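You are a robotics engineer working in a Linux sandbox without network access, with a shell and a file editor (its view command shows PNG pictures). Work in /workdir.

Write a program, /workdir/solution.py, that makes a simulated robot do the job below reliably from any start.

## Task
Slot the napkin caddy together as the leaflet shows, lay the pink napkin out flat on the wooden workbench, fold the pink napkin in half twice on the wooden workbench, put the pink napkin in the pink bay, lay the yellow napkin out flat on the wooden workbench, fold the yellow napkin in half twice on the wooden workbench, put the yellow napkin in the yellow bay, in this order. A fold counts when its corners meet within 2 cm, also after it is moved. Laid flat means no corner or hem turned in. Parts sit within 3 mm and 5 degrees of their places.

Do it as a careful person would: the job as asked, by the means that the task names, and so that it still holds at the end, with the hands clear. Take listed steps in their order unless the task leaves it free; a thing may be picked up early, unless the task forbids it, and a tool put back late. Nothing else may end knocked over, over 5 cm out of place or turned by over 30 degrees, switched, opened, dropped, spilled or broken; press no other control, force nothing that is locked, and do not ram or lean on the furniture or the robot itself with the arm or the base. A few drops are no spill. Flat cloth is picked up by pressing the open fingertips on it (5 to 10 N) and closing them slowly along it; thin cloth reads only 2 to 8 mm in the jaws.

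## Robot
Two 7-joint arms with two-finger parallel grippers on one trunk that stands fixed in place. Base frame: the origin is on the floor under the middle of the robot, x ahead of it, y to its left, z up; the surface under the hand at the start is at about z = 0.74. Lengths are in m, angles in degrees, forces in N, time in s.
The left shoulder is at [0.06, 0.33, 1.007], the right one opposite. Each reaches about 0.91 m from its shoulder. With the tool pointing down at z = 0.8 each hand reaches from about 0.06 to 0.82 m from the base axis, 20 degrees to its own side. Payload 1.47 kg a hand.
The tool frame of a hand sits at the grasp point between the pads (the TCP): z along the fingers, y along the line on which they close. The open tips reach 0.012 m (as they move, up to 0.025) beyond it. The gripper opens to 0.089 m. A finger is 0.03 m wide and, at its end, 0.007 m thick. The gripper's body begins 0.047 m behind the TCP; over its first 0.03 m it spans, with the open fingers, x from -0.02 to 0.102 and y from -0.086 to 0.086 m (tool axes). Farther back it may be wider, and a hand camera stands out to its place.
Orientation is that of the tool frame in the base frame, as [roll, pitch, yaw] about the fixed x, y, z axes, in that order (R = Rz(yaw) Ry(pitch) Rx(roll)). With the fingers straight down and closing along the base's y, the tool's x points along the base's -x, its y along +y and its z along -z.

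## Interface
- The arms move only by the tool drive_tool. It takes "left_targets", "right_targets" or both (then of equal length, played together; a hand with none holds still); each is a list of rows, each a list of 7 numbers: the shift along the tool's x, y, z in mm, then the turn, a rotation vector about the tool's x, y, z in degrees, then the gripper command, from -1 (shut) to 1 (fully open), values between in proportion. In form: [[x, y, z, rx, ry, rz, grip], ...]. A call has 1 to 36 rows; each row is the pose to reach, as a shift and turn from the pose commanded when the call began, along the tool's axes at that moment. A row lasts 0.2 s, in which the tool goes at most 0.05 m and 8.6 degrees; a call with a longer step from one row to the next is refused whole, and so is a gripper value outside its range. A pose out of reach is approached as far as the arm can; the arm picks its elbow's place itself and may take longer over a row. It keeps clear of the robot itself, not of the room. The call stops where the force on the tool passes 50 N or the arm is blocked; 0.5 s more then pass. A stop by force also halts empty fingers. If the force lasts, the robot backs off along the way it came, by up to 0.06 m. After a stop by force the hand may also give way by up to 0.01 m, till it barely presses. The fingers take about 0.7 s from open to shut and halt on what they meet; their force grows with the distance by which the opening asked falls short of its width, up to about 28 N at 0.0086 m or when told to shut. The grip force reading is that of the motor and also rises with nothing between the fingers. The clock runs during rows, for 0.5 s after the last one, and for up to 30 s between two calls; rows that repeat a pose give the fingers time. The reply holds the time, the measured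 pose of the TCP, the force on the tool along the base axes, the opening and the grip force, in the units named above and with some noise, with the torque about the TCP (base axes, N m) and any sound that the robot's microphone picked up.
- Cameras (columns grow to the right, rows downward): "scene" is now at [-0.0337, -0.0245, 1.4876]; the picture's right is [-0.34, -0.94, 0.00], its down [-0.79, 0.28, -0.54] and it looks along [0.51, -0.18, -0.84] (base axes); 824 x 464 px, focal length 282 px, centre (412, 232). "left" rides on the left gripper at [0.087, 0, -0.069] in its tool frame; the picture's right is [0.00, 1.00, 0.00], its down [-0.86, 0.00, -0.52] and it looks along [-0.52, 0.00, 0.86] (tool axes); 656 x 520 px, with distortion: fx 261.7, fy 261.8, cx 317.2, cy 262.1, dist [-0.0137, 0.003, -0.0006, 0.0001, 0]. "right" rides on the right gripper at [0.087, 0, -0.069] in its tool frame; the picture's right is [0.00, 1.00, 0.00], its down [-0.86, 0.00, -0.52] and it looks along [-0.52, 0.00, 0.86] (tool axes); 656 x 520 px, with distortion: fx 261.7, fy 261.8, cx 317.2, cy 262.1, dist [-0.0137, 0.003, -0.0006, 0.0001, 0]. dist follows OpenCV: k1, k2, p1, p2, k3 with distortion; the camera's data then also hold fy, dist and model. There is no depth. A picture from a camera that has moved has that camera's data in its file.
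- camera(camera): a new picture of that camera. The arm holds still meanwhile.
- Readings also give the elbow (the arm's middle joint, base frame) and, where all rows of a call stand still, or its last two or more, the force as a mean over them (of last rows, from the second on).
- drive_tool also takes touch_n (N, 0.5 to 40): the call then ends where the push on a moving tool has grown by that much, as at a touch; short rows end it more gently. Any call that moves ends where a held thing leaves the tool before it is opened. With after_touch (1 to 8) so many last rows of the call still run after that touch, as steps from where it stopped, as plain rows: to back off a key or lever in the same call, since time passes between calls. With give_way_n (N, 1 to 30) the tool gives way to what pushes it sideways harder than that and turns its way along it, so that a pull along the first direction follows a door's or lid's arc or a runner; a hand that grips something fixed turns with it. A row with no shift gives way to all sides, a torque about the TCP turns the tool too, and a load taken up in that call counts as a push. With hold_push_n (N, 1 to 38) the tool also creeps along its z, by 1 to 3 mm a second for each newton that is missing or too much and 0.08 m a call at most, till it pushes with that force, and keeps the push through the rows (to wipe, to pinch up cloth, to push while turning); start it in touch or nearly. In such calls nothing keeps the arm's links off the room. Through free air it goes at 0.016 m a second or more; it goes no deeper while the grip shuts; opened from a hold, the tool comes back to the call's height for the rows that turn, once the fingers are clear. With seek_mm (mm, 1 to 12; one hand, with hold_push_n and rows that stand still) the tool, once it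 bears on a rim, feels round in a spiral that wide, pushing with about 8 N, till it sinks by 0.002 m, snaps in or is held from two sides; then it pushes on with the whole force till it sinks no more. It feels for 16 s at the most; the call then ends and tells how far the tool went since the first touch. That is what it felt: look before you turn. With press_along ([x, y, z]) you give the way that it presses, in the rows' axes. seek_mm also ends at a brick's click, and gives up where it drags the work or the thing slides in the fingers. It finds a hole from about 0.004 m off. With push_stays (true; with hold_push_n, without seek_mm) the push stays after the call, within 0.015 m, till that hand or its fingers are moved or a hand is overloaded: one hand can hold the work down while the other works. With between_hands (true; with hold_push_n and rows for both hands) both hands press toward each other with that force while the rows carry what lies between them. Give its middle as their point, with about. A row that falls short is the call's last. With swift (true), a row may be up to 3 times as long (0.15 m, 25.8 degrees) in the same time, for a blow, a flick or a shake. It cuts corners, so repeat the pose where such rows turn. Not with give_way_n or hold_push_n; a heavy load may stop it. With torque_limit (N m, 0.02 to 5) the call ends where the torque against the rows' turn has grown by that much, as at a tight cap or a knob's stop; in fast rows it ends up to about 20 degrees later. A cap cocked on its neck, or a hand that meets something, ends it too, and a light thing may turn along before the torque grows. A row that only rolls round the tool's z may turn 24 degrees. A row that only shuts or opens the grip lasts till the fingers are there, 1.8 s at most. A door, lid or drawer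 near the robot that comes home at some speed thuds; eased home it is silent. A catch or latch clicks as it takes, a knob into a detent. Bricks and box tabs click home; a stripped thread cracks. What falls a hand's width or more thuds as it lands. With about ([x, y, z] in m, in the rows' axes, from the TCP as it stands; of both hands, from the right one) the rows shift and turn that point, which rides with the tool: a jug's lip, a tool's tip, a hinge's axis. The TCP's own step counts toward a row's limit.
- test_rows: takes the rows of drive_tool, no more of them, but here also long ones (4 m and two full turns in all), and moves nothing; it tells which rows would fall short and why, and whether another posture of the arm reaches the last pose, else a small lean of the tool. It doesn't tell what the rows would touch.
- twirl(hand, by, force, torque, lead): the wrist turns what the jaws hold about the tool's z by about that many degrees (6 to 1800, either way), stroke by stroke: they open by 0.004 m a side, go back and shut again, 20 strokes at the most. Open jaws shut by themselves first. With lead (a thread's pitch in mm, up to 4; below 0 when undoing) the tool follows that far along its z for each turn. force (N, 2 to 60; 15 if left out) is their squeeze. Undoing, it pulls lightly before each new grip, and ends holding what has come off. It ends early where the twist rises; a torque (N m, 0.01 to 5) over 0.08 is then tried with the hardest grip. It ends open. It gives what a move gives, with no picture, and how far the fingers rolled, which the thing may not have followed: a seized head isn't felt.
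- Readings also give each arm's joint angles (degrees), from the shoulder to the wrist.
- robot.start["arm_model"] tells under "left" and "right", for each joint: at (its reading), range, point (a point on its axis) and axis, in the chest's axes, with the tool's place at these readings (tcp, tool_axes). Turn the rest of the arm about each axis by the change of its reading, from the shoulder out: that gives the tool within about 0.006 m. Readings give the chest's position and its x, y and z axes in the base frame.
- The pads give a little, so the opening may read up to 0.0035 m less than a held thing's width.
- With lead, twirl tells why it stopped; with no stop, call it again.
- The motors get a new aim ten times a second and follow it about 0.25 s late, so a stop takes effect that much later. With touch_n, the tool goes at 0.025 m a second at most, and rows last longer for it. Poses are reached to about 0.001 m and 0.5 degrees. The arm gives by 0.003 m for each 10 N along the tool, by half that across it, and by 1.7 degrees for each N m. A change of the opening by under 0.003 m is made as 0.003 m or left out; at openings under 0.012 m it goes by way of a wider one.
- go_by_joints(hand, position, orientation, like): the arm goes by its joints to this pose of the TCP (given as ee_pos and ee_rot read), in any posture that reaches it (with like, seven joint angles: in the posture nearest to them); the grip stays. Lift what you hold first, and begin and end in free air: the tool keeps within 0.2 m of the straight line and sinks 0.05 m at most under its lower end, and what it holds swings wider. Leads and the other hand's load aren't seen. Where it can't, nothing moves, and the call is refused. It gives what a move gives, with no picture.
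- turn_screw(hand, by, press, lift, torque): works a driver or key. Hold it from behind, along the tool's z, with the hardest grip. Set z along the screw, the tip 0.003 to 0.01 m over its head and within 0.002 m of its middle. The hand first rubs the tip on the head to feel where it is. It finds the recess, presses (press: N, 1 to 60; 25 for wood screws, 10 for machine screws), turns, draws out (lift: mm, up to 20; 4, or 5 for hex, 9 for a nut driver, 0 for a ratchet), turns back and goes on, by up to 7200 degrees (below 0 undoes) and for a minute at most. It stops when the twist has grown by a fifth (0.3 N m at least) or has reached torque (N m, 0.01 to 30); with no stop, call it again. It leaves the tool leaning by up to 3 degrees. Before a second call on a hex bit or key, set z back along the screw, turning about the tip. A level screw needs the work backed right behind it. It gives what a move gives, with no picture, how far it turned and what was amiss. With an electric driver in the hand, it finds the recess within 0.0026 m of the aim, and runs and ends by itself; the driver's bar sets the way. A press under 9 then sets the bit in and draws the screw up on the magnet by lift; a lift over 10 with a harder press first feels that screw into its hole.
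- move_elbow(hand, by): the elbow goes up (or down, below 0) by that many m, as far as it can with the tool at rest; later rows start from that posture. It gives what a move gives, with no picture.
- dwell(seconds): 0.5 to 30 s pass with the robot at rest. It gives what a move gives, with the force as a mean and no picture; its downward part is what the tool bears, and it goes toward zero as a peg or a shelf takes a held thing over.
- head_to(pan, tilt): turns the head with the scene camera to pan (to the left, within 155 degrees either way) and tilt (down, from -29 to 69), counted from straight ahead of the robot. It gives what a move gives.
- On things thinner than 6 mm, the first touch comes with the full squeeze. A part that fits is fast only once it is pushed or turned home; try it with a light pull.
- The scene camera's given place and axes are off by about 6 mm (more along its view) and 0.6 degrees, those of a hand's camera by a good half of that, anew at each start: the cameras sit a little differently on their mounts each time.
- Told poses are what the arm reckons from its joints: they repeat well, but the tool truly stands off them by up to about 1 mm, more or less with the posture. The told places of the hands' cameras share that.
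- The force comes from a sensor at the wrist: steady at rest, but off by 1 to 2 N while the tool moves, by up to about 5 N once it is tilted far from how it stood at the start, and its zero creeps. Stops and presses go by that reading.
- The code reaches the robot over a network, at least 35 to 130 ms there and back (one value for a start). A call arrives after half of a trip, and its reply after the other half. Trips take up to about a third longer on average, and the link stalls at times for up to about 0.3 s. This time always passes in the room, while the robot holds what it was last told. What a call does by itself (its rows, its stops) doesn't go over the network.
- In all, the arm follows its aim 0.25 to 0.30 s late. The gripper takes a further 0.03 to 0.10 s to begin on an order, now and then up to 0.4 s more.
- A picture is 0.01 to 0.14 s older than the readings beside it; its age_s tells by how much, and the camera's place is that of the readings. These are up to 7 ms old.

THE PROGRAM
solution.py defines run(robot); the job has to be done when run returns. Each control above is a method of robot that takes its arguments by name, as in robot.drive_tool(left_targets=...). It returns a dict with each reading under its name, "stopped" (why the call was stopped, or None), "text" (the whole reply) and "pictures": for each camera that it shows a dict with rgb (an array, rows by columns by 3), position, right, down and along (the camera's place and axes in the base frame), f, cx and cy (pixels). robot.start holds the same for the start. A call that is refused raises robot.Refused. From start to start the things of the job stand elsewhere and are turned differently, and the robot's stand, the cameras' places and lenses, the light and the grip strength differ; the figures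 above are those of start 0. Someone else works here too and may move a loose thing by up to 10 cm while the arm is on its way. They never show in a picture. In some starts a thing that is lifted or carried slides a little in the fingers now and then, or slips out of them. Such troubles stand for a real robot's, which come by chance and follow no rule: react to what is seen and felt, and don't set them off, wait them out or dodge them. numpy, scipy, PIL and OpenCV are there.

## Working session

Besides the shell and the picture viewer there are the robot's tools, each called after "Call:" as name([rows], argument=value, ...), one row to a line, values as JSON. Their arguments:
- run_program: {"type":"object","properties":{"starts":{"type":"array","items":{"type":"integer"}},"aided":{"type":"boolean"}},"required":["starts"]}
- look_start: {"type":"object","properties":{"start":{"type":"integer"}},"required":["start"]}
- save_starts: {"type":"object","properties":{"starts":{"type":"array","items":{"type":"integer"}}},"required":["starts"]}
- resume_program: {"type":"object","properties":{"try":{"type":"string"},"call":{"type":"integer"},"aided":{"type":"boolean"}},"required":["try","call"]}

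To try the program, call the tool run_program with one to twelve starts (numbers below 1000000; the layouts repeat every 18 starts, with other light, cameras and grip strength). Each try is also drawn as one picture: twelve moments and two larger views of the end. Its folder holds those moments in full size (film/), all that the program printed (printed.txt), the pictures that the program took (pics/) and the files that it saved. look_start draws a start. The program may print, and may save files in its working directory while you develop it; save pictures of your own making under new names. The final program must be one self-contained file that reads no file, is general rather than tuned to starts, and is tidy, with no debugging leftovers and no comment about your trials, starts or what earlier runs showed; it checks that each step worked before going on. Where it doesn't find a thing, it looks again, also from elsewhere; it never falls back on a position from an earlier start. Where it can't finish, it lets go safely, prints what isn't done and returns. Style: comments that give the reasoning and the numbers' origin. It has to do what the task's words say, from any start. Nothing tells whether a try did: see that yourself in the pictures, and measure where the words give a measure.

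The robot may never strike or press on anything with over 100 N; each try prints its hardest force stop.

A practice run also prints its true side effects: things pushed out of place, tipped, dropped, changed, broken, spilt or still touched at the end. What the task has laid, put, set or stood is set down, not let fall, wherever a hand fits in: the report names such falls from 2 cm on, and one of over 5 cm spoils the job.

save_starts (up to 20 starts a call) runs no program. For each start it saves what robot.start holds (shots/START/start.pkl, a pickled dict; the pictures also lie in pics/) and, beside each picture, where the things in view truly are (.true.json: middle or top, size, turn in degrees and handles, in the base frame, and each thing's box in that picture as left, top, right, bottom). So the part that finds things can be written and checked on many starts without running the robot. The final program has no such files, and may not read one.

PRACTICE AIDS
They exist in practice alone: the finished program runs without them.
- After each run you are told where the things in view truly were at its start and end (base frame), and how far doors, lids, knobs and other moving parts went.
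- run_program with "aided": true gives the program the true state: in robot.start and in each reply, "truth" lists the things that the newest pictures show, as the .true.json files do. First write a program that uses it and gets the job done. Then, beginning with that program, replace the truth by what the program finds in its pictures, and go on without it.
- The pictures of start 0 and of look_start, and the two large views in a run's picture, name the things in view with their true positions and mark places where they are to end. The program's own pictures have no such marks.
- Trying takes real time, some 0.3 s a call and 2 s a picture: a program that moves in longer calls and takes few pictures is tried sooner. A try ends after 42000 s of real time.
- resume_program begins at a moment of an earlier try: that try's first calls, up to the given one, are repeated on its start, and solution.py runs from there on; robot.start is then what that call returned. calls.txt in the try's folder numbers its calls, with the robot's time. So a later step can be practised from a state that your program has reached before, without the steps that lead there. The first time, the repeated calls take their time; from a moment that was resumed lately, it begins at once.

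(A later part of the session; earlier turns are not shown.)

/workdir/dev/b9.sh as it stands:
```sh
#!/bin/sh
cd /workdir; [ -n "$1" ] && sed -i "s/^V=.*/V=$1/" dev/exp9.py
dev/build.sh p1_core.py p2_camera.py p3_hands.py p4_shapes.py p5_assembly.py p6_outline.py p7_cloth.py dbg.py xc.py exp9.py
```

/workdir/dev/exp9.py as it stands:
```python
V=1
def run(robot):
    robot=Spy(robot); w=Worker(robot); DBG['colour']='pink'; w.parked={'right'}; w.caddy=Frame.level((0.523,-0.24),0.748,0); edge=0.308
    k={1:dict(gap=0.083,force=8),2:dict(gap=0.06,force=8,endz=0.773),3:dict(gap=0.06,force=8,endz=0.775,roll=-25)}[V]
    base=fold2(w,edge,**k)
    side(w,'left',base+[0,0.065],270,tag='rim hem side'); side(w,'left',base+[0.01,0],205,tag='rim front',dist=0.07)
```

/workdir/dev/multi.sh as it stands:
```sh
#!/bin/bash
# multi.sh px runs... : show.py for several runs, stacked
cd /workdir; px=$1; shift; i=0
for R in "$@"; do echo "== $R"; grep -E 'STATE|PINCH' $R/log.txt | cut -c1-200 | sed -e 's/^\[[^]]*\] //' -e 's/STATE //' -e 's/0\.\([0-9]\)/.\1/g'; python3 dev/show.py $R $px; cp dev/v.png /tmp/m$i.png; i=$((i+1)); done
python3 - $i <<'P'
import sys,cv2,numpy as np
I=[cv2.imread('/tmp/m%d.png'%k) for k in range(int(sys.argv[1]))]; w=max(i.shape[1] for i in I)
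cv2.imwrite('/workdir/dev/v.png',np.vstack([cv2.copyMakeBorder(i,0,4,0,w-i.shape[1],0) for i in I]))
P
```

```bash
cd /workdir; cat dev/p1_core.py dev/p2_camera.py dev/p3_hands.py
```

```text
import itertools

import cv2
import numpy as np
from scipy import ndimage
from scipy.optimize import least_squares
from scipy.spatial import cKDTree
from scipy.spatial.transform import Rotation

HANDS = ("left", "right")
SHOULDER = {"left": np.array([0.06, 0.33]), "right": np.array([0.06, -0.33])}
FULL_GAP = 0.089                            # the gripper's widest opening
TIP_REACH = 0.025                           # beyond the TCP, at all openings up to 0.04
CAMERA_IN_TOOL = np.array([0.087, 0.0, -0.069])
FINGERS_DOWN = np.diag([-1.0, 1.0, -1.0])   # tool axes at yaw 0: the camera is on the robot's side
KEEP = np.nan                               # in a pose: leave this number as it is


class Failed(Exception):
    """A step that could not be done; the message says which."""


def unit(v):
    return np.asarray(v, float) / max(np.linalg.norm(v), 1e-12)


def heading(v):
    return np.degrees(np.arctan2(v[1], v[0]))


def direction(degrees):
    return np.array([np.cos(np.radians(degrees)), np.sin(np.radians(degrees))])


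def wrap(degrees, period=360.0):
    return (degrees + period / 2) % period - period / 2


def turn_z(degrees):
    return Rotation.from_euler("z", degrees, degrees=True).as_matrix()


def pose(xy=(KEEP, KEEP), z=KEEP, yaw=KEEP, pitch=KEEP, roll=KEEP, gap=KEEP):
    """A hand's pose as 7 numbers. Yaw is not wrapped, so that it also tells the wrist's winding;
    pitch leans the fingers to the camera's side, roll along the closing line; gap 0 is shut."""
    return np.array([xy[0], xy[1], z, yaw, pitch, roll, gap], float)


def tool_axes(q):
    return Rotation.from_euler("ZYX", [q[3], q[4], -q[5]], degrees=True).as_matrix() @ FINGERS_DOWN


def wrist_middle(hand, xy):
    """The yaw at which the last joint is in the middle of its range: camera away from the shoulder."""
    return heading(np.asarray(xy[:2]) - SHOULDER[hand]) + (180.0 if hand == "left" else -180.0)


class Arms:
    """Moves the hands through poses in the base frame and keeps the newest readings."""

    def __init__(self, robot):
        self.robot = robot
        self.reading = robot.start if "left_ee_pos" in robot.start else robot.dwell(seconds=0.5)
        self.gap = {h: self.opening(h) * (self.opening(h) > 0.012) for h in HANDS}
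        self.aim = {h: self.at(h) for h in HANDS}

    def opening(self, hand):
        return self.reading[hand + "_opening"]

    def force(self, hand):
        return np.array(self.reading.get(hand + "_mean force", self.reading[hand + "_contact_force"]))

    def torque(self, hand):
        return np.array(self.reading[hand + "_ft_torque"])

    def axes(self, hand):
        return Rotation.from_euler("xyz", self.reading[hand + "_ee_rot"], degrees=True).as_matrix()

    def at(self, hand):
        """The measured pose, with the yaw unwrapped by the last joint's angle."""
        place = np.array(self.reading[hand + "_ee_pos"])
        yaw, pitch, roll = Rotation.from_matrix(self.axes(hand) @ FINGERS_DOWN).as_euler("ZYX", degrees=True)
        wrist = self.reading[hand + "_joint angles"][6]
        near = wrist_middle(hand, place) + (wrist if hand == "left" else -wrist)
        return pose(place, place[2], near + wrap(yaw - near), pitch, -roll, self.gap[hand])

    def arrived(self, hand, planned=None):
        """Keeps track of the commanded pose, from which rows count. The tool lands up to 0.5 mm and
        0.25 degrees beside it, anew each time, so the readings only correct it by a third."""
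        self.aim[hand] = self.at(hand)
        if planned is not None:
            off = self.aim[hand] - planned
            if np.abs(off[:3]).max() < 0.0015 and np.abs(off[3:6]).max() < 0.7:
                self.aim[hand] = planned + off / 3

    def rows(self, hand, poses):
        origin, axes = self.aim[hand][:3], tool_axes(self.aim[hand])
        return [[*(axes.T @ (q[:3] - origin) * 1000),
                 *Rotation.from_matrix(axes.T @ tool_axes(q)).as_rotvec(degrees=True),
                 float(np.clip(2 * q[6] / FULL_GAP - 1, -1, 1))] for q in poses]

    def sample(self, paths, step, turn):
        """Cuts the hands' paths into rows that are played together. The gap changes at the
        start of a leg, since in-between openings under 12 mm make the fingers open again."""
        last = {h: self.aim[h] for h in paths}
        samples = {h: [] for h in paths}
        for leg in zip(*paths.values()):
            goal = {h: np.where(np.isnan(q), last[h], q) for h, q in zip(paths, leg)}
            change = [goal[h] - last[h] for h in paths]
            count = max(max(np.linalg.norm(d[:3]) / step, np.linalg.norm(d[3:6]) / turn) for d in change)
            count = max(1, int(np.ceil(count - 1e-6)))
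            for h in paths:
                part = np.linspace(last[h], goal[h], count + 1)[1:]
                part[:, 6] = goal[h][6]
                samples[h].extend(part)
            last = goal
        return samples

    def move(self, paths, step=0.04, turn=7.0, again=True, **options):
        """Plays {hand: [poses]}; step and turn are per row of 0.2 s. Returns why it stopped, or None."""
        samples = self.sample(paths, step, turn)
        total = len(next(iter(samples.values())))
        # A call has 36 rows, and its rotation vectors are only safe up to half a turn.
        chunk = 36 if turn <= 8 else 7
        for first in range(0, total, chunk):
            part = {h: samples[h][first:first + chunk] for h in paths}
            self.reading = self.robot.drive_tool(**{h + "_targets": self.rows(h, part[h]) for h in paths}, **options)
            for h in paths:
                self.gap[h] = part[h][-1][6]
                self.arrived(h, None if self.reading["stopped"] else part[h][-1])
            if self.reading["stopped"]:
                return self.reading["stopped"]
        # After a press the commanded pose lies some mm inside the work, so the next move falls short once.
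        ends = {h: [samples[h][-1]] for h in paths}
        if again and not options and any(np.linalg.norm(self.aim[h][:3] - ends[h][0][:3]) > 0.003 for h in paths):
            return self.move(ends, again=False)
        return None

    def go(self, hand, *poses, **options):
        return self.move({hand: poses}, **options)

    def shift(self, hand, by, **options):
        goal = self.aim[hand].copy()
        goal[:3] += by
        return self.go(hand, goal, **options)

    def still(self, gaps, **options):
        """Rows that stand still and only set the gaps: {hand: [gap, ...]}."""
        rows = {h + "_targets": [[0] * 6 + [float(np.clip(2 * g / FULL_GAP - 1, -1, 1))] for g in gaps[h]] for h in gaps}
        self.reading = self.robot.drive_tool(**rows, **options)
        for h in gaps:
            self.gap[h] = self.aim[h][6] = gaps[h][-1]
            self.arrived(h, None if options else self.aim[h])
        return self.reading["stopped"]

    def swing(self, hand, goal):
        """To a pose by the joints, elbow straight up. Rows alone let the elbow wander, and near the
        shoulder that can leave the first joint at its end."""
        mirror = 1 if hand == "right" else -1
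        like = [mirror * heading(goal[:2] - SHOULDER[hand]), 20, 0, 100, 0, 70, mirror * (wrist_middle(hand, goal) - goal[3])]
        turn = Rotation.from_matrix(tool_axes(goal)).as_euler("xyz", degrees=True)
        try:
            self.reading = self.robot.go_by_joints(hand=hand, position=goal[:3].tolist(), orientation=turn.tolist(), like=like)
            self.arrived(hand, np.append(goal[:6], self.gap[hand]))
        except self.robot.Refused:
            self.go(hand, goal)

    def rest(self, seconds=0.5):
        self.reading = self.robot.dwell(seconds=seconds)

    def picture(self, camera):
        return self.robot.camera(camera=camera)["pictures"][camera]


class Frame:
    """A rigid placement: an origin and three axes (columns) in the base frame."""

    def __init__(self, origin, axes):
        self.origin, self.axes = np.array(origin, float), axes

    @classmethod
    def level(cls, xy, z, yaw):
        return cls([xy[0], xy[1], z], turn_z(yaw))

    @property
    def xy(self):
        return self.origin[:2]

    @property
    def yaw(self):
        return heading(self.axes[:, 0])

    def out(self, local):
        return self.origin + np.asarray(local, float) @ self.axes.T

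    def into(self, points):
        return (np.asarray(points, float) - self.origin) @ self.axes

    def nudged(self, six):
        """Shifted (mm) and turned (degrees) along and about its own axes."""
        return Frame(self.out(np.asarray(six[:3]) / 1000), self.axes @ Rotation.from_rotvec(six[3:], degrees=True).as_matrix())

    def carried(self, before, after):
        """Where this frame gets to if it rides on something that goes from before to after."""
        return Frame(after.out(before.into(self.origin)), after.axes @ before.axes.T @ self.axes)


class View:
    """One picture with its camera: maps between base-frame points and pixels."""

    def __init__(self, picture, camera="scene", mount=np.zeros(6)):
        self.rgb, self.camera = picture["rgb"], camera
        axes = np.column_stack([picture["right"], picture["down"], picture["along"]])
        self.told = Frame(picture["position"], Rotation.from_matrix(axes).as_matrix())
        self.frame = self.told.nudged(mount)
        self.lens = np.array([[picture["f"], 0, picture["cx"]], [0, picture.get("fy", picture["f"]), picture["cy"]], [0, 0, 1]])
        self.dist = np.array(picture.get("dist", np.zeros(5)), float)
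        self.smooth = cv2.GaussianBlur(self.rgb.astype(np.float32), (0, 0), 0.7)
        self.wood = wood_hue(self.rgb)

    def project(self, points):
        local = self.frame.into(points)
        depth = np.maximum(local[..., 2], 1e-4)
        x, y = np.clip(local[..., 0] / depth, -2, 2), np.clip(local[..., 1] / depth, -2, 2)
        k1, k2, p1, p2, k3 = self.dist
        r2 = x * x + y * y
        radial = 1 + r2 * (k1 + r2 * (k2 + r2 * k3))
        u = x * radial + 2 * p1 * x * y + p2 * (r2 + 2 * x * x)
        v = y * radial + p1 * (r2 + 2 * y * y) + 2 * p2 * x * y
        return np.stack([u * self.lens[0, 0] + self.lens[0, 2], v * self.lens[1, 1] + self.lens[1, 2]], -1)

    def sees(self, pixels):
        """True where a pixel is in the picture and clear of the hand's own wide-open fingers."""
        u, v = pixels[..., 0], pixels[..., 1]
        inside = (u > 1) & (v > 1) & (u < self.rgb.shape[1] - 2) & (v < self.rgb.shape[0] - 2)
        if self.camera == "scene":
            return inside
        # The open fingers rise from row 440 to row 295, 85 to 190 px either side of the middle.
        side = np.abs(u - self.lens[0, 2])
        return inside & (v < 440) & ((v < 290) | (side < 75) | (side > 150 + 1.1 * (v - 290)))

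    def rays(self, pixels):
        flat = cv2.undistortPoints(np.asarray(pixels, float).reshape(-1, 1, 2), self.lens, self.dist).reshape(-1, 2)
        return np.column_stack([flat, np.ones(len(flat))]) @ self.frame.axes.T

    def on_plane(self, pixels, z):
        rays = self.rays(pixels)
        return self.frame.origin + rays * ((z - self.frame.origin[2]) / rays[:, 2])[:, None]


class TopView:
    """A picture redrawn as a map of a level plane: rows run along x, columns along y."""

    def __init__(self, view, centre, half, z, cell=0.001):
        self.cell, self.z = cell, z
        self.corner = np.asarray(centre[:2]) - half
        count = (2 * np.broadcast_to(half, 2) / cell).astype(int)
        grid = self.place(np.moveaxis(np.indices(count), 0, -1))
        pixels = view.project(np.dstack([grid, np.full(count, z)])).astype(np.float32)
        self.rgb = cv2.remap(view.rgb, pixels[..., 0], pixels[..., 1], cv2.INTER_CUBIC)
        self.seen = view.sees(pixels)
        self.wood = view.wood
        self.grid = grid

    def place(self, cells):
        return self.corner + np.asarray(cells) * self.cell

    def sample(self, image, places):
        cells = (np.asarray(places) - self.corner) / self.cell
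        return ndimage.map_coordinates(image.astype(np.float32), np.moveaxis(cells, -1, 0), order=1)


def hues(rgb, blur=0.8):
    """Log ratios red/green and green/blue: shade leaves them alone, a colour cast only shifts them."""
    logs = np.log(cv2.GaussianBlur(rgb.astype(np.float32), (0, 0), blur) + 4.0)
    return logs[..., 0] - logs[..., 1], logs[..., 1] - logs[..., 2]


def wood_hue(rgb):
    """The bench's two ratios and its brightness in this picture; it is the commonest tan thing in view."""
    red, green = hues(rgb)
    tan = (red > 0.05) & (red < 0.4) & (green > 0.18) & (green < 0.58) & (rgb.max(2) > 60)
    if tan.sum() < 500:
        return 0.2, 0.37, 130.0
    return np.median(red[tan]), np.median(green[tan]), np.median(rgb[..., 1][tan])


def colour_masks(rgb, wood):
    """Sorts pixels by their ratios, counted from the bench's: pink is at (+0.4, -0.55), yellow at
    (0, +0.5), teal at (-1, -0.3), white and grey at (-0.18, -0.31). The cuts lie half way."""
    red, green = hues(rgb)
    red, green, light = red - wood[0], green - wood[1], rgb[..., 1] / wood[2]
    lit = rgb.max(2) > 30
    plain = lit & (np.abs(red + 0.18) < 0.13) & (np.abs(green + 0.33) < 0.17)
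    return {"pink": lit & (red - green > 0.45) & (red > 0.08),
            "yellow": lit & (red - green < -0.25) & (red > -0.2) & (green > 0.22),
            "teal": lit & (red < -0.55) & (green < 0),
            "wood": lit & (np.abs(red) < 0.13) & (np.abs(green) < 0.17),
            "white": plain & (light > 0.95),
            "grey": plain & (light <= 0.95)}


BENCH = 0.74
TRAVEL_Z = 0.93             # a board in the hand then clears the divider's top (0.848) by 15 mm
PARKING = {"left": pose((0.27, 0.47), 1.0, 110.0, 0, 0), "right": pose((0.27, -0.55), 1.0, -110.0, 0, 0)}


def other(hand):
    return HANDS[hand == "left"]


def reach_left(hand, q):
    """Metres of reach to spare. From the arm model: the wrist's centre is 0.247 behind the TCP and
    0.076 beside the tool's axis, and upper arm and forearm span 0.645."""
    along = tool_axes(q)[:, 2]
    wrist = q[:3] - 0.247 * along - [*SHOULDER[hand], 1.007]
    return 0.645 - np.hypot(np.linalg.norm(wrist - (wrist @ along) * along) - 0.076, wrist @ along)


def room_left(hand, q):
    """Metres to spare toward the shoulder: the elbow folds no further than to 0.18 from it at the
    bench's level, and to 0.12 at 0.3 above."""
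    wrist = q[:2] - 0.247 * tool_axes(q)[:2, 2]
    return np.linalg.norm(wrist - SHOULDER[hand]) - np.interp(q[2], (0.766, 1.05), (0.18, 0.12))


def reachable(hand, q, room=0.005):
    return reach_left(hand, q) > 0.008 and room_left(hand, q) > room and abs(q[3] - wrist_middle(hand, q)) < 168


def wound(hand, xy, yaw, period=360.0):
    """Of the yaws that differ by whole periods, the one that leaves the wrist most room."""
    middle = wrist_middle(hand, xy)
    return middle + wrap(yaw - middle, period)


def look_pose(hand, xy, height, yaw, pitch=13.0):
    """The camera above a place, or as near to that as the arm gets. Leaning by 13 degrees puts
    the place in the middle of that part of the picture which the fingers leave free."""
    q = pose(xy, BENCH + height, yaw, pitch, 0, FULL_GAP)
    q[:3] -= tool_axes(q) @ CAMERA_IN_TOOL
    while reach_left(hand, q) < 0.015:
        q[:2] += 0.01 * unit(SHOULDER[hand] - q[:2])
    return q


class Worker(Arms):
    """The arms with their cameras, and what has been learnt about the bench so far."""

    def __init__(self, robot):
        super().__init__(robot)
        self.mounts = {camera: np.zeros(6) for camera in (*HANDS, "scene")}
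        self.parked = set()
        self.caddy = None
        self.last_seen = {}

    def tool(self, hand):
        return Frame(self.at(hand)[:3], self.axes(hand))

    def view(self, camera):
        return View(self.picture(camera), camera, self.mounts[camera])

    def travel(self, goals, height=TRAVEL_Z):
        """Empty hands go up, across and down to {hand: pose}."""
        self.parked -= set(goals)
        far = [h for h, q in goals.items() if np.linalg.norm(q[:2] - self.aim[h][:2]) > 0.1 or abs(q[3] - self.aim[h][3]) > 40]
        low = [h for h in goals if self.aim[h][2] < (height if h in far else min(height, goals[h][2])) - 0.01]
        if low:
            self.move({h: [pose(z=height)] for h in low})
        for h in far:
            self.swing(h, np.where(np.arange(7) == 2, max(height, goals[h][2]), goals[h]))
        return self.move({h: [pose(q, max(q[2], self.aim[h][2]), *q[3:]), q, q] for h, q in goals.items()})

    def park(self, *hands):
        goals = {h: PARKING[h] for h in hands if h not in self.parked}
        if goals:
            self.travel(goals)
            self.parked |= set(goals)

    def look(self, hand, xy, height, yaw, pitch=13.0):
        """A picture from above a place, with the other hand out of the way."""
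        self.park(other(hand))
        self.travel({hand: look_pose(hand, xy, height, yaw, pitch)})
        return self.view(hand)
```

```bash
cd /workdir; cat dev/p6_outline.py dev/p7_cloth.py; cat dev/exp8.py; dev/b9.sh 1
```

```text
NAPKIN = 0.25               # side of a napkin, measured on one lying flat
DOT_PITCH = 0.00884         # its dots form a square lattice that runs along the diagonals


def fit_line(points):
    """Middle, direction (first to last point) and scatter of a run of points."""
    middle = points.mean(0)
    _, spread, axes = np.linalg.svd(points - middle, full_matrices=False)
    along = axes[0] * np.sign(axes[0] @ (points[-1] - points[0]) or 1.0)
    return middle, along, spread[1] / np.sqrt(len(points))


def crossing(point_a, along_a, point_b, along_b):
    return point_a + along_a * np.linalg.lstsq(np.column_stack([along_a, -along_b]), point_b - point_a, rcond=None)[0][0]


class Outline:
    """A napkin's silhouette on a top view: points 1 mm apart, anticlockwise from above."""

    def __init__(self, top, mask):
        self.top, self.mask = top, mask
        contour = max(cv2.findContours(mask.astype(np.uint8), cv2.RETR_EXTERNAL, cv2.CHAIN_APPROX_NONE)[0], key=len)
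        points = top.place(ndimage.gaussian_filter1d(contour[:, 0, ::-1].astype(float), 1.2, axis=0, mode="wrap"))
        following = np.roll(points, -1, 0)
        area = np.sum(points[:, 0] * following[:, 1] - points[:, 1] * following[:, 0]) / 2
        points = points if area > 0 else points[::-1]
        loop = np.vstack([points, points[:1]])
        run = np.concatenate([[0], np.cumsum(np.linalg.norm(np.diff(loop, axis=0), axis=1))])
        self.points = np.column_stack([np.interp(np.arange(0, run[-1], 0.001), run, c) for c in loop.T])
        self.area = mask.sum() * top.cell ** 2
        self.middle = top.grid[mask].mean(0)
        red, green = hues(top.rgb, 0.6)
        self.dots = -np.abs(red - green)
        self.whole = not (ndimage.binary_dilation(mask, iterations=3) & ~top.seen).any()

    def run(self, start, stop):
        return self.points[np.arange(start, stop, 1 if stop > start else -1) % len(self.points)]

    def hem(self, index, reach=14):
        """The point of the outline at an index, and the outward normal there."""
        middle, along, _ = fit_line(self.run(index - reach, index + reach + 1))
        return middle, np.array([along[1], -along[0]])

    def rectangle(self):
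        """The rectangle that the outline follows, with each side on the median of its stretch of
        outline. Returns its corners, anticlockwise, and how far each is from the cloth."""
        corners = cv2.boxPoints(cv2.minAreaRect(self.points.astype(np.float32) * 1000)).astype(float) / 1000
        corners = corners[np.argsort([heading(c - self.middle) for c in corners])]
        sides = []
        for a, b in zip(corners, np.roll(corners, -1, 0)):
            along, length = unit(b - a), np.linalg.norm(b - a)
            offset = self.points - a
            run, depth = offset @ along, offset @ [-along[1], along[0]]
            near = (np.abs(run / length - 0.5) < 0.38) & (depth < 0.03)
            if near.sum() < 20:
                sides.append((a, along))
                continue
            line = cv2.fitLine(self.points[near].astype(np.float32) * 1000, cv2.DIST_L1, 0, 0.01, 0.001).ravel()
            sides.append((line[2:] / 1000, line[:2]))
        corners = np.array([crossing(*sides[k - 1], *sides[k]) for k in range(4)])
        return corners, cKDTree(self.points).query(corners)[0]

    def lattice(self, place, radius=0.011):
        """Direction (mod 90 degrees) and clearness of the dot lattice round a place."""
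        offset = self.top.grid - place
        near = self.mask & (np.abs(offset).max(2) < 2.5 * radius)
        near &= ndimage.binary_erosion(self.mask, iterations=2)
        if near.sum() < 100:
            return 0.0, 0.0
        offset = offset[near]
        weight = np.exp(-(offset ** 2).sum(1) / (2 * radius ** 2))
        dots = self.dots[near] - np.average(self.dots[near], weights=weight)
        angles = np.arange(0, 180, 3.0)
        along = offset @ direction(angles)
        # A raised patch looks coarser and a sloping one finer, so three pitches are tried.
        waves = np.max([np.abs((weight * dots) @ np.exp(2j * np.pi * along / (DOT_PITCH * k))) for k in (0.88, 1.0, 1.12)], 0)
        both = np.sqrt(waves[:30] * waves[30:]) / np.sqrt(weight.sum() * (weight * dots ** 2).sum())
        return angles[both.argmax()], both.max()

    def corners(self):
        """Every sharp bend of the outline, with how much it looks like a corner of the cloth itself."""
        back, ahead = np.roll(self.points, 25, 0) - self.points, np.roll(self.points, -25, 0) - self.points
        opening = np.degrees(np.arctan2(ahead[:, 0] * back[:, 1] - ahead[:, 1] * back[:, 0], (back * ahead).sum(1))) % 360
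        smooth = ndimage.gaussian_filter1d(opening, 3, mode="wrap")
        found = []
        for index in np.flatnonzero((smooth == ndimage.minimum_filter1d(smooth, 41, mode="wrap")) & (smooth < 135)):
            first, second = fit_line(self.run(index - 10, index - 42)), fit_line(self.run(index + 10, index + 42))
            out = -unit(first[1] + second[1])
            near = self.run(index - 12, index + 13)
            index += int((near @ out).argmax()) - 12
            tip = self.points[index % len(self.points)]
            angle = np.degrees(np.arccos(np.clip(first[1] @ second[1], -1, 1)))
            rows, clear = self.lattice(tip - 0.024 * out)
            skew = [abs(wrap(heading(leg[1]) - rows - 45, 90)) for leg in (first, second)]
            found.append(dict(index=index % len(self.points), tip=tip, out=out, angle=angle, skew=skew, clear=clear,
                              blunt=(crossing(*first[:2], *second[:2]) - tip) @ out, rough=max(first[2], second[2])))
        return found


def napkin_outline(view, colour, centre, half, z, allowed=None, cell=0.001, least=0.005):
    """The largest patch of a napkin's colour, with its white dots filled in; None if there is none."""
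    top = TopView(view, centre, half, z, cell)
    mask = colour_masks(top.rgb, top.wood)[colour] & top.seen
    if allowed is not None:
        mask &= allowed(top.grid)
    mask = mask.astype(np.uint8)
    mask = cv2.morphologyEx(mask, cv2.MORPH_CLOSE, cv2.getStructuringElement(cv2.MORPH_ELLIPSE, (7, 7)))
    mask = cv2.morphologyEx(mask, cv2.MORPH_OPEN, np.ones((3, 3), np.uint8))
    labels, count = ndimage.label(mask)
    if count == 0:
        return None
    sizes = np.bincount(labels.ravel())[1:]
    if sizes.max() < least / top.cell ** 2:
        return None
    return Outline(top, ndimage.binary_fill_holes(labels == sizes.argmax() + 1))


CLOTH_Z = BENCH + 0.002
PRESSED_Z = BENCH + TIP_REACH + 0.001      # the TCP while the fingertips stand on the cloth
PINCH_GAP = 0.03
PINCH_DEPTH = PINCH_GAP - 0.002            # of cloth that ends up between the pads
PAR = {}


def off_caddy(worker):
    def allowed(places):
        local = np.abs((places - worker.caddy.xy) @ worker.caddy.axes[:2, :2])
        return (local[..., 0] > 0.19) | (local[..., 1] > 0.1)
    return allowed


def napkin_places(worker, colour):
    """Where a napkin may be: where it was left, else as the head sees it, else as the hands see it from high up."""
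    if colour in worker.last_seen:
        yield worker.last_seen[colour]
    worker.park(*HANDS)
    views = itertools.chain([worker.view("scene")], (worker.look(h, xy, 0.5, wound(h, xy, 180)) for h, xy in NAPKIN_LOOKOUTS))
    for view in views:
        outline = napkin_outline(view, colour, BENCH_MIDDLE, BENCH_HALF + [0.05, 0.1], CLOTH_Z, off_caddy(worker), 0.003)
        if outline is not None:
            yield outline.middle


NAPKIN_LOOKOUTS = [("left", (0.4, 0.25)), ("left", (0.65, 0.25)), ("right", (0.45, -0.25))]


def see_napkin(worker, colour, height=0.4):
    for xy in napkin_places(worker, colour):
        for extra in (0, 0.04, 0.1):
            hand = "left" if xy[1] > -0.25 else "right"
            view = worker.look(hand, xy, height + extra, wound(hand, xy, 180))
            outline = napkin_outline(view, colour, xy, 0.3, CLOTH_Z, off_caddy(worker))
            if outline is None:
                break
            xy = worker.last_seen[colour] = outline.middle
            if outline.whole:
                state(colour, 'seen area %.3f' % (outline.area / NAPKIN ** 2))
                return outline
    raise Failed("the " + colour + " napkin was not found")


class Space:
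    """A stretch of bare bench along its near edge: the edge's x, the x at which it ends, the y of its middle."""

    def __init__(self, edge, end, y):
        self.edge, self.end, self.y = edge, end, y
        self.depth = end - edge
        self.far_hem = min(edge + NAPKIN + 0.015, end - 0.018)
        self.middle = np.array([self.far_hem - NAPKIN / 2, y])


def find_space(worker, top, colours):
    """The deepest stretch in which only napkins of these colours lie, and that both hands can work on."""
    masks = colour_masks(top.rgb, top.wood)
    free = np.any([masks[c] & off_caddy(worker)(top.grid) for c in colours] + [masks["wood"]], 0) & top.seen
    free = ndimage.binary_closing(free, iterations=3)
    xs, ys = top.grid[:, 0, 0], top.grid[0, :, 1]
    options = []
    for y in ys[::5]:
        runs, count = ndimage.label(free[:, np.abs(ys - y) < NAPKIN / 2 + 0.02].mean(1) > 0.97)
        if count == 0:
            continue
        run = xs[runs == np.bincount(runs)[1:].argmax() + 1]
        space = Space(run[0], run[-1] - 0.012, y)       # a tray's wooden rim passes for bench
        poses = [(h, pose((x, y + side * 0.11), z, side * 270, 0, 0, 0)) for h, side in zip(HANDS, (1, -1))
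                 for x, z in ((space.edge - 0.03, 0.93), (space.edge + 0.03, PRESSED_Z), (space.far_hem, PRESSED_Z))]
        if all(reachable(h, q) and clear_of_caddy(worker, q) for h, q in poses):
            options.append((min(space.depth, 0.285) - 0.02 * abs(y - worker.caddy.xy[1] - 0.36), len(options), space))
    return max(options)[2] if options else None


def clear_of_caddy(worker, q):
    """The gripper's body reaches 0.102 to the camera's side; low down it must stay off the caddy."""
    body = q[:2] + box(-0.04, 0, 0.075, 0.06) @ turn_z(q[3])[:2, :2].T
    return q[2] > 0.87 or off_caddy(worker)(body).all()


def make_space(worker, colour):
    """Finds room to spread a napkin; the other one is laid farther back if it is in the way."""
    second = "yellow" if colour == "pink" else "pink"
    for attempt in range(4):
        xy = np.array([0.4, worker.caddy.xy[1] + 0.36])
        top = TopView(worker.look("left", xy, 0.5, 180), xy, np.array([0.3, 0.4]), BENCH, 0.002)
        space, best = find_space(worker, top, [colour]), find_space(worker, top, [colour, second])
        log('SPACE', space and vars(space), best and vars(best))
        if best is None or best.depth < NAPKIN:
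            break
        if space is not None and (space.depth > min(best.depth, 0.285) - 0.004 or attempt == 3 and space.depth > NAPKIN):
            return space
        outline = see_napkin(worker, second)
        place, normal = outline.hem(outline.points[:, 0].argmin())
        yaw = wound("left", place, heading(normal) + 90, 180)
        if pinch(worker, {"left": (place, normal, yaw)}):
            back = np.array([best.edge + 0.4, place[1] + 0.03])
            worker.go("left", pose((place + back) / 2, 0.86), pose(back, 0.81), step=0.03)
        let_go(worker, ["left"])
    raise Failed("there is no room on the bench to spread the " + colour + " napkin")


def pinch(worker, spots, gap=PINCH_GAP, layers=1):
    """Each hand takes a loop of cloth at its {hand: (place on the edge, outward normal, yaw)}. The outer
    finger starts beside the cloth and sweeps in while the inner one stays, so that nothing is dragged."""
    worker.park(*(h for h in HANDS if h not in spots))
    order = sorted(spots, key=lambda h: h in worker.parked)
    starts = {h: pose(spots[h][0] - (gap / 2 - 0.002) * spots[h][1], 0.80, spots[h][2], 0, 0, gap) for h in order}
    worker.travel(starts)
    worker.move({h: [pose(z=PRESSED_Z + 0.002 * layers)] for h in spots}, step=0.02)
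    gaps = [gap, gap, *np.linspace(gap, 0.013, 3)[1:], 0, 0]
    worker.move({h: [pose(starts[h][:2] - (gap - g) / 2 * spots[h][1], gap=g) for g in gaps] for h in spots}, hold_push_n=6)
    log('PINCH', [worker.opening(h) for h in spots])
    return all(worker.opening(h) > 0.0015 for h in spots)


def let_go(worker, hands):
    worker.still({h: [0.05] for h in hands})
    worker.move({h: [pose(z=max(worker.aim[h][2], 0.88))] for h in hands})


def lay_by_corner(worker, outline, space, chance):
    """Hangs the napkin by its likeliest corner, so that it falls open, and draws it out along the bench."""
    options = []
    for corner in outline.corners():
        for hand, way in itertools.product(HANDS, (1, -1)):
            yaw = wound(hand, corner["tip"], heading(corner["out"]) + 90, 180)
            q = pose(corner["tip"], PRESSED_Z, yaw, 0, 0, 0)
            turn = wrap(90 * way - heading(corner["out"]))
            end = pose(space.middle + [0.01, way * 0.13], 0.785, yaw + turn, 0, 0, 0)
            begin = pose(end[:2] - [0, way * 0.4], 1.12, yaw + turn, 0, 0, 0)
            if all(reachable(hand, p) and clear_of_caddy(worker, p) for p in (q, begin, end)) and corner["tip"][0] > space.edge + 0.01:
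                score = corner_score(corner) + 4 * np.linalg.norm(corner["tip"] - outline.middle) - abs(turn) / 500
                options.append((score + chance.normal(0, 0.1) + 0.1 * (hand == "left"), len(options), hand, corner, yaw, begin, end))
    if not options:
        raise Failed("no hand reaches the napkin")
    _, _, hand, corner, yaw, begin, end = max(options)
    log('ONE', hand, corner['tip'], corner['angle'], corner['skew'], yaw, end[3] - yaw)
    if pinch(worker, {hand: (corner["tip"], corner["out"], yaw)}, 0.036):
        def on_way(share, z):
            return pose(begin[:2] + share * (end[:2] - begin[:2]), z)
        worker.go(hand, pose(outline.middle, 0.97), pose(z=1.12), begin, step=0.045)
        worker.go(hand, on_way(0.3, 1.06), on_way(0.55, 0.96), on_way(0.8, 0.85), end, step=0.04)
    let_go(worker, [hand])
    return space.middle


def corner_score(corner, leg=None):
    """1 for a right angle whose legs run as hems do, at 45 degrees to the dots; less for other bends."""
    sharp = np.clip((135 - corner["angle"]) / 35, 0, 1)
    hems = np.exp(-(np.array(corner["skew"]) / 16) ** 2)
    return sharp * (0.2 + 0.4 * (hems.mean() if leg is None else hems[leg]) + 0.4 * hems.prod() * (corner["angle"] > 65))


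def spot_beside(outline, corner, way):
    """The first place along the edge from a corner where the inner finger would stand on the cloth."""
    for along in range(16, 70, 3):
        place, normal = outline.hem(corner["index"] + way * along, 11)
        finger = place - (PINCH_DEPTH + 0.003) * normal + np.linspace(-0.012, 0.012, 7)[:, None] * [-normal[1], normal[0]]
        if outline.top.sample(outline.mask, finger).mean() > 0.7:
            break
    return place, normal


def hands_apart(poses):
    """True if neither the grippers with their cameras nor a gripper and the other arm come too close."""
    share = np.linspace(0, 1, 12)[:, None]
    body = {h: q[:2] - 0.087 * share * direction(q[3]) for h, q in poses.items()}
    arm = {h: SHOULDER[h] + share * (q[:2] - SHOULDER[h]) for h, q in poses.items()}
    return all(cKDTree(body[h]).query(body[other(h)])[0].min() > 0.1 and cKDTree(arm[h]).query(poses[other(h)][:2])[0] > 0.125
               for h in HANDS)


def abreast(middle, z, width, yaws, turn=0.0):
    """Both hands side by side, the left one on the left; turned as a pair by an angle."""
    return {h: pose(middle + side * width / 2 * direction(90 + turn), z, yaws[h] + turn, 0, 0, 0) for h, side in zip(HANDS, (1, -1))}


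def pair_plans(worker, space, ends):
    """The ways in which the hands can take two places and bring them abreast, each with a cost."""
    for (left, right), flips in itertools.product((ends, ends[::-1]), itertools.product((90, -90), repeat=2)):
        turn, width = wrap(heading(left[0] - right[0]) - 90), np.linalg.norm(left[0] - right[0])
        spots = {h: (*end, wound(h, end[0], heading(end[1]) + flip)) for h, end, flip in zip(HANDS, (left, right), flips)}
        yaws = {h: spots[h][2] - turn - wrap(spots[h][2] - turn - 90, 180) for h in HANDS}
        stages = [{h: pose(spots[h][0], PRESSED_Z, spots[h][2], 0, 0, 0) for h in HANDS},
                  abreast(np.array([space.edge - 0.03, space.y]), 0.93, width, yaws),
                  abreast(np.array([space.far_hem, space.y]), 0.785, width, yaws)]
        if abs(turn) < 125 and all(hands_apart(s) and all(reachable(h, s[h]) and clear_of_caddy(worker, s[h]) for h in HANDS) for s in stages):
            inward = (wrap(yaws["left"]) > 0) + (wrap(yaws["right"]) < 0)
            yield abs(turn) / 400 + 0.1 * inward, spots, yaws, turn


def best_pair(worker, outline, space, chance):
    """Two bends of the outline that are most like the ends of one hem, and how to take them."""
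    options = []
    for a, b in itertools.permutations(outline.corners(), 2):
        length = np.linalg.norm(a["tip"] - b["tip"])
        way_round = 0.001 * ((b["index"] - a["index"]) % len(outline.points))
        ends = spot_beside(outline, a, 1), spot_beside(outline, b, -1)
        if not 0.15 < length < 0.32 or way_round > 1.3 * length or min(end[0][0] for end in ends) < space.edge + 0.004:
            continue
        score = corner_score(a, 1) + corner_score(b, 0) + 0.6 * np.exp(-((length - 0.245) / 0.02) ** 2) - (way_round / length - 1)
        for cost, *plan in pair_plans(worker, space, ends):
            options.append((score - cost + chance.normal(0, 0.05), len(options), score, plan))
    return max(options)[2:] if options else (0, None)


def lay_by_pair(worker, outline, space, spots, yaws, turn):
    """Hangs the napkin between both hands in front of the bench and draws it in over the edge, which
    sweeps the lower hem out. Lowered onto the bench instead, that hem would roll under."""
    log('TWO', spots, yaws, turn, 'FLIP' if direction(heading(spots['left'][1]) - turn)[0] < 0 else 'STRAIGHT')
    if pinch(worker, spots):
        places = [worker.aim[h][:2] for h in HANDS]
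        middle, width = (places[0] + places[1]) / 2, np.linalg.norm(places[0] - places[1]) - 0.004
        over = np.array([space.edge + 0.1, space.y])
        steps = int(abs(turn) / 15) + 1
        path = [abreast((middle + outline.middle) / 2, 0.88, width, yaws, turn), abreast(outline.middle, 1.05, width, yaws, turn)]
        path += [abreast(outline.middle + k / steps * (over - outline.middle), 1.05, width, yaws, turn * (1 - k / steps)) for k in range(1, steps + 1)]
        worker.move({h: [q[h] for q in path] for h in HANDS}, step=0.045)
        wide = abreast(over, 1.05, 0.34, yaws)
        worker.move({h: [wide[h]] for h in HANDS}, step=0.004, touch_n=2)
        width = worker.at("left")[1] - worker.at("right")[1] - 0.005
        log('WIDTH', width)
        path = [abreast(np.array([x, space.y]), z, width, yaws) for x, z in (
            (space.edge - 0.03, 1.05), (space.edge - 0.03, 1.05), (space.edge - 0.03, 0.93), (space.edge + 0.03, 0.86),
            (space.edge + 0.12, 0.80), (space.far_hem - PINCH_DEPTH, PAR['rel']))]
        worker.move({h: [q[h] for q in path] for h in HANDS}, step=0.03)
        peek(worker, 'left')
    let_go(worker, HANDS)
    return space.middle


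def flat_corners(outline):
    """The corners of a napkin that lies flat, or None."""
    corners, gaps = outline.rectangle()
    sides = np.linalg.norm(corners - np.roll(corners, 1, 0), axis=1)
    log('RECT', (sides * 1000).round(0), (gaps * 1000).round(0), round(outline.area / NAPKIN ** 2, 3))
    return corners if np.abs(sides - NAPKIN).max() < 0.008 and gaps.max() < 0.01 and outline.area > 0.96 * NAPKIN ** 2 else None


def lay_flat(worker, colour, space, chance):
    by_corner = False
    for _ in range(PAR['lays']):
        outline = see_napkin(worker, colour)
        corners = flat_corners(outline)
        if corners is not None:
            return corners
        score, plan = best_pair(worker, outline, space, chance)
        log('PAIR', score)
        by_corner = plan is None or score < (0.3 if by_corner else 2.0 if outline.area < 0.42 * NAPKIN ** 2 else 0.9)
        worker.last_seen[colour] = lay_by_corner(worker, outline, space, chance) if by_corner else lay_by_pair(worker, outline, space, *plan)
    raise Failed("the " + colour + " napkin could not be laid flat")


def side_facing(corners, way):
    """Turns the list of corners so that the first two are the ends of the side that faces a way."""
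    return np.roll(corners, -((corners + np.roll(corners, -1, 0)) @ way).argmax(), 0)


def fold_over(worker, spots, targets, layers):
    if pinch(worker, spots, layers=layers):
        arch = ((0.12, 0.45), (0.28, 0.85), (0.5, 1), (0.72, 0.85), (0.9, 0.5))
        starts = {h: worker.aim[h][:2] for h in spots}
        worker.move({h: [*(pose(starts[h] + t * (targets[h] - starts[h]), PRESSED_Z + PAR['arch'] * up) for t, up in arch),
                         pose(targets[h], PRESSED_Z + PAR['drop'])] for h in spots}, step=0.025)
        for h in spots:
            peek(worker, h)
    let_go(worker, list(spots))


def first_fold(worker, corners):
    far_right, far_left, near_left, near_right = side_facing(corners, [1, 0])
    along = unit(far_left - far_right)
    out = np.array([along[1], -along[0]])
    spots = {"left": (far_left - 0.016 * along, out, heading(along) + 180), "right": (far_right + 0.016 * along, out, heading(along) - 360)}
    targets = {"left": near_left - 0.016 * along + PINCH_DEPTH * out, "right": near_right + 0.016 * along + PINCH_DEPTH * out}
    fold_over(worker, spots, targets, 1)


def second_fold(worker, corners):
    left_far, left_near, right_near, right_far = side_facing(corners, [0, 1])
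    place, target = left_near + PAR['at'] * (left_far - left_near), right_near + PAR['at'] * (right_far - right_near)
    out = unit(place - target)
    fold_over(worker, {"left": (place, out, wound("left", place, heading(out) + 90, 180))}, {"left": target + PINCH_DEPTH * out}, 2)
def run(robot):
    robot=Spy(robot); w=Worker(robot); chance=np.random.default_rng(int(robot.start['pictures']['scene']['f']*1000)); DBG['colour']=colour='pink'
    PAR.update(lays=7,rel=chance.choice([0.778,0.79]),arch=chance.choice([0.06,0.085]),drop=chance.choice([0.012,0.022]),at=chance.choice([0.35,0.5])); log('PAR',PAR)
    try:
        calibrate_cameras(w); space=make_space(w,colour)
        c=lay_flat(w,colour,space,chance); first_fold(w,c)
        o=see_napkin(w,colour,0.3); flat_corners(o); second_fold(w,o.rectangle()[0])
        o=see_napkin(w,colour,0.3); flat_corners(o)
    except Failed as e: print('FAILED',e)
```

Call:
resume_program(try="025_start68", call=134, aided=true)

```text
start 68: the program ran to its end; ended at 301 s after 26 calls; force stops 0; side effects: none; picture: runs/031_start68/film.png
truly, at the start (base frame, m): caddy side middle [0.517, -0.445, 0.762], turned -89.0 degrees; caddy side middle [0.517, -0.395, 0.762], turned 91.0 degrees; caddy end board middle [0.648, 0.022, 0.776], turned -103.0 degrees; caddy end board middle [0.706, 0.008, 0.776], turned -103.0 degrees; caddy divider middle [0.765, -0.005, 0.796], turned -103.0 degrees; pink napkin middle [0.451, 0.324, 0.758], its own corners [[0.44, 0.317, 0.744], [0.382, 0.256, 0.751], [0.488, 0.257, 0.741], [0.531, 0.432, 0.741]], 36% lying open; wooden workbench top [0.698, -0.31, 0.74], turned -90.0 degrees; pink bay top [0.439, -0.24, 0.748], turned -90.0 degrees; yellow napkin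 middle [0.725, 0.288, 0.755], its own corners [[0.774, 0.382, 0.755], [0.74, 0.326, 0.741], [0.639, 0.191, 0.741], [0.768, 0.342, 0.785]], 25% lying open; yellow bay top [0.606, -0.24, 0.748], turned -90.0 degrees; napkin caddy middle [0.523, -0.24, 0.756], turned -90.0 degrees; narrow tray middle [0.517, -0.42, 0.747], turned -89.0 degrees; board tray middle [0.706, 0.008, 0.751], turned -103.0 degrees
truly, at the end (base frame, m): caddy side middle [0.517, -0.445, 0.762], turned -89.0 degrees; caddy side middle [0.517, -0.395, 0.762], turned 91.0 degrees; caddy end board middle [0.648, 0.022, 0.776], turned -103.0 degrees; caddy end board middle [0.706, 0.008, 0.776], turned -103.0 degrees; caddy divider middle [0.765, -0.005, 0.796], turned -103.0 degrees; pink napkin middle [0.431, 0.12, 0.744], its own corners [[0.369, 0.179, 0.75], [0.358, 0.163, 0.742], [0.368, 0.174, 0.751], [0.374, 0.179, 0.748]], 27% lying open; wooden workbench top [0.698, -0.31, 0.74], turned -90.0 degrees; pink bay top [0.439, -0.24, 0.748], turned -90.0 degrees; yellow napkin middle [0.725, 0.288, 0.755], its own corners [[0.774, 0.382, 0.755], [0.74, 0.326, 0.741], [0.639, 0.191, 0.741], [0.768, 0.342, 0.785]], 25% lying open; yellow bay top [0.606, -0.24, 0.748], turned -90.0 degrees; board tray middle [0.706, 0.008, 0.751], turned -103.0 degrees; narrow tray middle [0.517, -0.42, 0.747], turned -89.0 degrees; napkin caddy middle [0.523, -0.24, 0.756], turned -90.0 degrees
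```

```bash
cd /workdir; dev/b9.sh 2
```

```text
(no output)
```

Call:
resume_program(try="025_start68", call=134, aided=true)

```text
start 68: the program ran to its end; ended at 304 s after 26 calls; force stops 0; side effects: none; picture: runs/032_start68/film.png
truly, at the start (base frame, m): caddy side middle [0.517, -0.445, 0.762], turned -89.0 degrees; caddy side middle [0.517, -0.395, 0.762], turned 91.0 degrees; caddy end board middle [0.648, 0.022, 0.776], turned -103.0 degrees; caddy end board middle [0.706, 0.008, 0.776], turned -103.0 degrees; caddy divider middle [0.765, -0.005, 0.796], turned -103.0 degrees; pink napkin middle [0.451, 0.324, 0.758], its own corners [[0.44, 0.317, 0.744], [0.382, 0.256, 0.751], [0.488, 0.257, 0.741], [0.531, 0.432, 0.741]], 36% lying open; wooden workbench top [0.698, -0.31, 0.74], turned -90.0 degrees; pink bay top [0.439, -0.24, 0.748], turned -90.0 degrees; yellow napkin middle [0.725, 0.288, 0.755], its own corners [[0.774, 0.382, 0.755], [0.74, 0.326, 0.741], [0.639, 0.191, 0.741], [0.768, 0.342, 0.785]], 25% lying open; yellow bay top [0.606, -0.24, 0.748], turned -90.0 degrees; napkin caddy middle [0.523, -0.24, 0.756], turned -90.0 degrees; narrow tray middle [0.517, -0.42, 0.747], turned -89.0 degrees; board tray middle [0.706, 0.008, 0.751], turned -103.0 degrees
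truly, at the end (base frame, m): caddy side middle [0.517, -0.445, 0.762], turned -89.0 degrees; caddy side middle [0.517, -0.395, 0.762], turned 91.0 degrees; caddy end board middle [0.648, 0.022, 0.776], turned -103.0 degrees; caddy end board middle [0.706, 0.008, 0.776], turned -103.0 degrees; caddy divider middle [0.765, -0.005, 0.796], turned -103.0 degrees; pink napkin middle [0.418, 0.12, 0.743], its own corners [[0.361, 0.184, 0.75], [0.348, 0.169, 0.741], [0.351, 0.173, 0.749], [0.364, 0.184, 0.747]], 27% lying open; wooden workbench top [0.698, -0.31, 0.74], turned -90.0 degrees; pink bay top [0.439, -0.24, 0.748], turned -90.0 degrees; yellow napkin middle [0.725, 0.288, 0.755], its own corners [[0.774, 0.382, 0.755], [0.74, 0.326, 0.741], [0.639, 0.191, 0.741], [0.768, 0.342, 0.785]], 25% lying open; yellow bay top [0.606, -0.24, 0.748], turned -90.0 degrees; board tray middle [0.706, 0.008, 0.751], turned -103.0 degrees; narrow tray middle [0.517, -0.42, 0.747], turned -89.0 degrees; napkin caddy middle [0.523, -0.24, 0.756], turned -90.0 degrees
```

```bash
cd /workdir; dev/b9.sh 3
```

```text
(no output)
```

Call:
resume_program(try="025_start68", call=134, aided=true)

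```text
start 68: the program ran to its end; ended at 300 s after 28 calls; force stops 0; side effects: none; picture: runs/033_start68/film.png
truly, at the start (base frame, m): caddy side middle [0.517, -0.445, 0.762], turned -89.0 degrees; caddy side middle [0.517, -0.395, 0.762], turned 91.0 degrees; caddy end board middle [0.648, 0.022, 0.776], turned -103.0 degrees; caddy end board middle [0.706, 0.008, 0.776], turned -103.0 degrees; caddy divider middle [0.765, -0.005, 0.796], turned -103.0 degrees; pink napkin middle [0.451, 0.324, 0.758], its own corners [[0.44, 0.317, 0.744], [0.382, 0.256, 0.751], [0.488, 0.257, 0.741], [0.531, 0.432, 0.741]], 36% lying open; wooden workbench top [0.698, -0.31, 0.74], turned -90.0 degrees; pink bay top [0.439, -0.24, 0.748], turned -90.0 degrees; yellow napkin middle [0.725, 0.288, 0.755], its own corners [[0.774, 0.382, 0.755], [0.74, 0.326, 0.741], [0.639, 0.191, 0.741], [0.768, 0.342, 0.785]], 25% lying open; yellow bay top [0.606, -0.24, 0.748], turned -90.0 degrees; napkin caddy middle [0.523, -0.24, 0.756], turned -90.0 degrees; narrow tray middle [0.517, -0.42, 0.747], turned -89.0 degrees; board tray middle [0.706, 0.008, 0.751], turned -103.0 degrees
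truly, at the end (base frame, m): caddy side middle [0.517, -0.445, 0.762], turned -89.0 degrees; caddy side middle [0.517, -0.395, 0.762], turned 91.0 degrees; caddy end board middle [0.648, 0.022, 0.776], turned -103.0 degrees; caddy end board middle [0.706, 0.008, 0.776], turned -103.0 degrees; caddy divider middle [0.765, -0.005, 0.796], turned -103.0 degrees; pink napkin middle [0.408, 0.118, 0.744], its own corners [[0.353, 0.181, 0.748], [0.336, 0.166, 0.741], [0.339, 0.172, 0.748], [0.355, 0.18, 0.747]], 27% lying open; wooden workbench top [0.698, -0.31, 0.74], turned -90.0 degrees; pink bay top [0.439, -0.24, 0.748], turned -90.0 degrees; yellow napkin middle [0.725, 0.288, 0.755], its own corners [[0.774, 0.382, 0.755], [0.74, 0.326, 0.741], [0.639, 0.191, 0.741], [0.768, 0.342, 0.785]], 25% lying open; yellow bay top [0.606, -0.24, 0.748], turned -90.0 degrees; board tray middle [0.706, 0.008, 0.751], turned -103.0 degrees; narrow tray middle [0.517, -0.42, 0.747], turned -89.0 degrees; napkin caddy middle [0.523, -0.24, 0.756], turned -90.0 degrees
```

```bash
cd /workdir; dev/multi.sh 300 runs/031_start68 runs/032_start68 runs/033_start68
```

```text
== runs/031_start68
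PINCH [.0095, .0044]
peek open .37 top .779 d [185, 5, 182, 2, 184, 183] [[.537, .181, .741], [.352, .178, .741], [.353, .18, .746], [.535, .181, .742]] 
peek open .21 top .791 d [21, 17, 9, 5, 5, 24] [[.369, .18, .749], [.357, .163, .742], [.366, .176, .75], [.374, .18, .747]] 
FOLD2 open .27 top .757 d [20, 17, 8, 5, 5, 23] [[.369, .179, .75], [.358, .163, .742], [.368, .174, .751], [.374, .179, .748]] 
rim hem side open .27 top .757 d [20, 17, 8, 5, 5, 23] [[.369, .179, .75], [.358, .163, .742], [.368, .174, .751], [.374, .179, .748]] 
rim front open .27 top .757 d [20, 17, 8, 5, 5, 23] [[.369, .179, .75], [.358, .163, .742], [.368, .174, .751], [.374, .179, .748]] 
== runs/032_start68
PINCH [.0082, .0044]
peek open .42 top .768 d [207, 5, 205, 1, 206, 206] [[.548, .182, .741], [.341, .177, .741], [.342, .18, .746], [.547, .182, .742]] 
peek open .23 top .774 d [22, 9, 15, 4, 14, 22] [[.362, .186, .749], [.348, .17, .742], [.352, .176, .748], [.364, .185, .745]] 
FOLD2 open .27 top .757 d [21, 9, 17, 4, 14, 22] [[.361, .184, .75], [.348, .169, .741], [.351, .173, .749], [.364, .184, .747]] 
rim hem side open .27 top .757 d [21, 9, 17, 4, 14, 22] [[.361, .184, .75], [.348, .169, .741], [.351, .173, .749], [.364, .184, .747]] 
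rim front open .27 top .757 d [21, 9, 17, 4, 14, 22] [[.361, .184, .75], [.348, .169, .741], [.351, .173, .749], [.364, .184, .747]] 
== runs/033_start68
PINCH [.0088, .0024]
peek open .42 top .767 d [208, 6, 205, 1, 206, 207] [[.548, .182, .741], [.34, .177, .741], [.342, .181, .745], [.547, .182, .742]] 
peek open .23 top .777 d [22, 14, 11, 4, 9, 22] [[.362, .178, .748], [.346, .163, .742], [.353, .174, .749], [.363, .178, .744]] 
PINCH axes [ .4226 -.0329 -.9057] [ .4221  .0305 -.9061]
peek open .23 top .774 d [23, 11, 14, 3, 13, 23] [[.367, .182, .747], [.35, .167, .741], [.355, .176, .747], [.368, .181, .744]] 
FOLD2 open .27 top .759 d [23, 9, 17, 2, 16, 24] [[.353, .181, .748], [.336, .166, .741], [.339, .172, .748], [.355, .18, .747]] 
rim hem side open .27 top .759 d [23, 9, 17, 2, 16, 24] [[.353, .181, .748], [.336, .166, .741], [.339, .172, .748], [.355, .18, .747]] 
rim front open .27 top .759 d [23, 9, 17, 2, 16, 24] [[.353, .181, .748], [.336, .166, .741], [.339, .172, .748], [.355, .18, .747]] 
```

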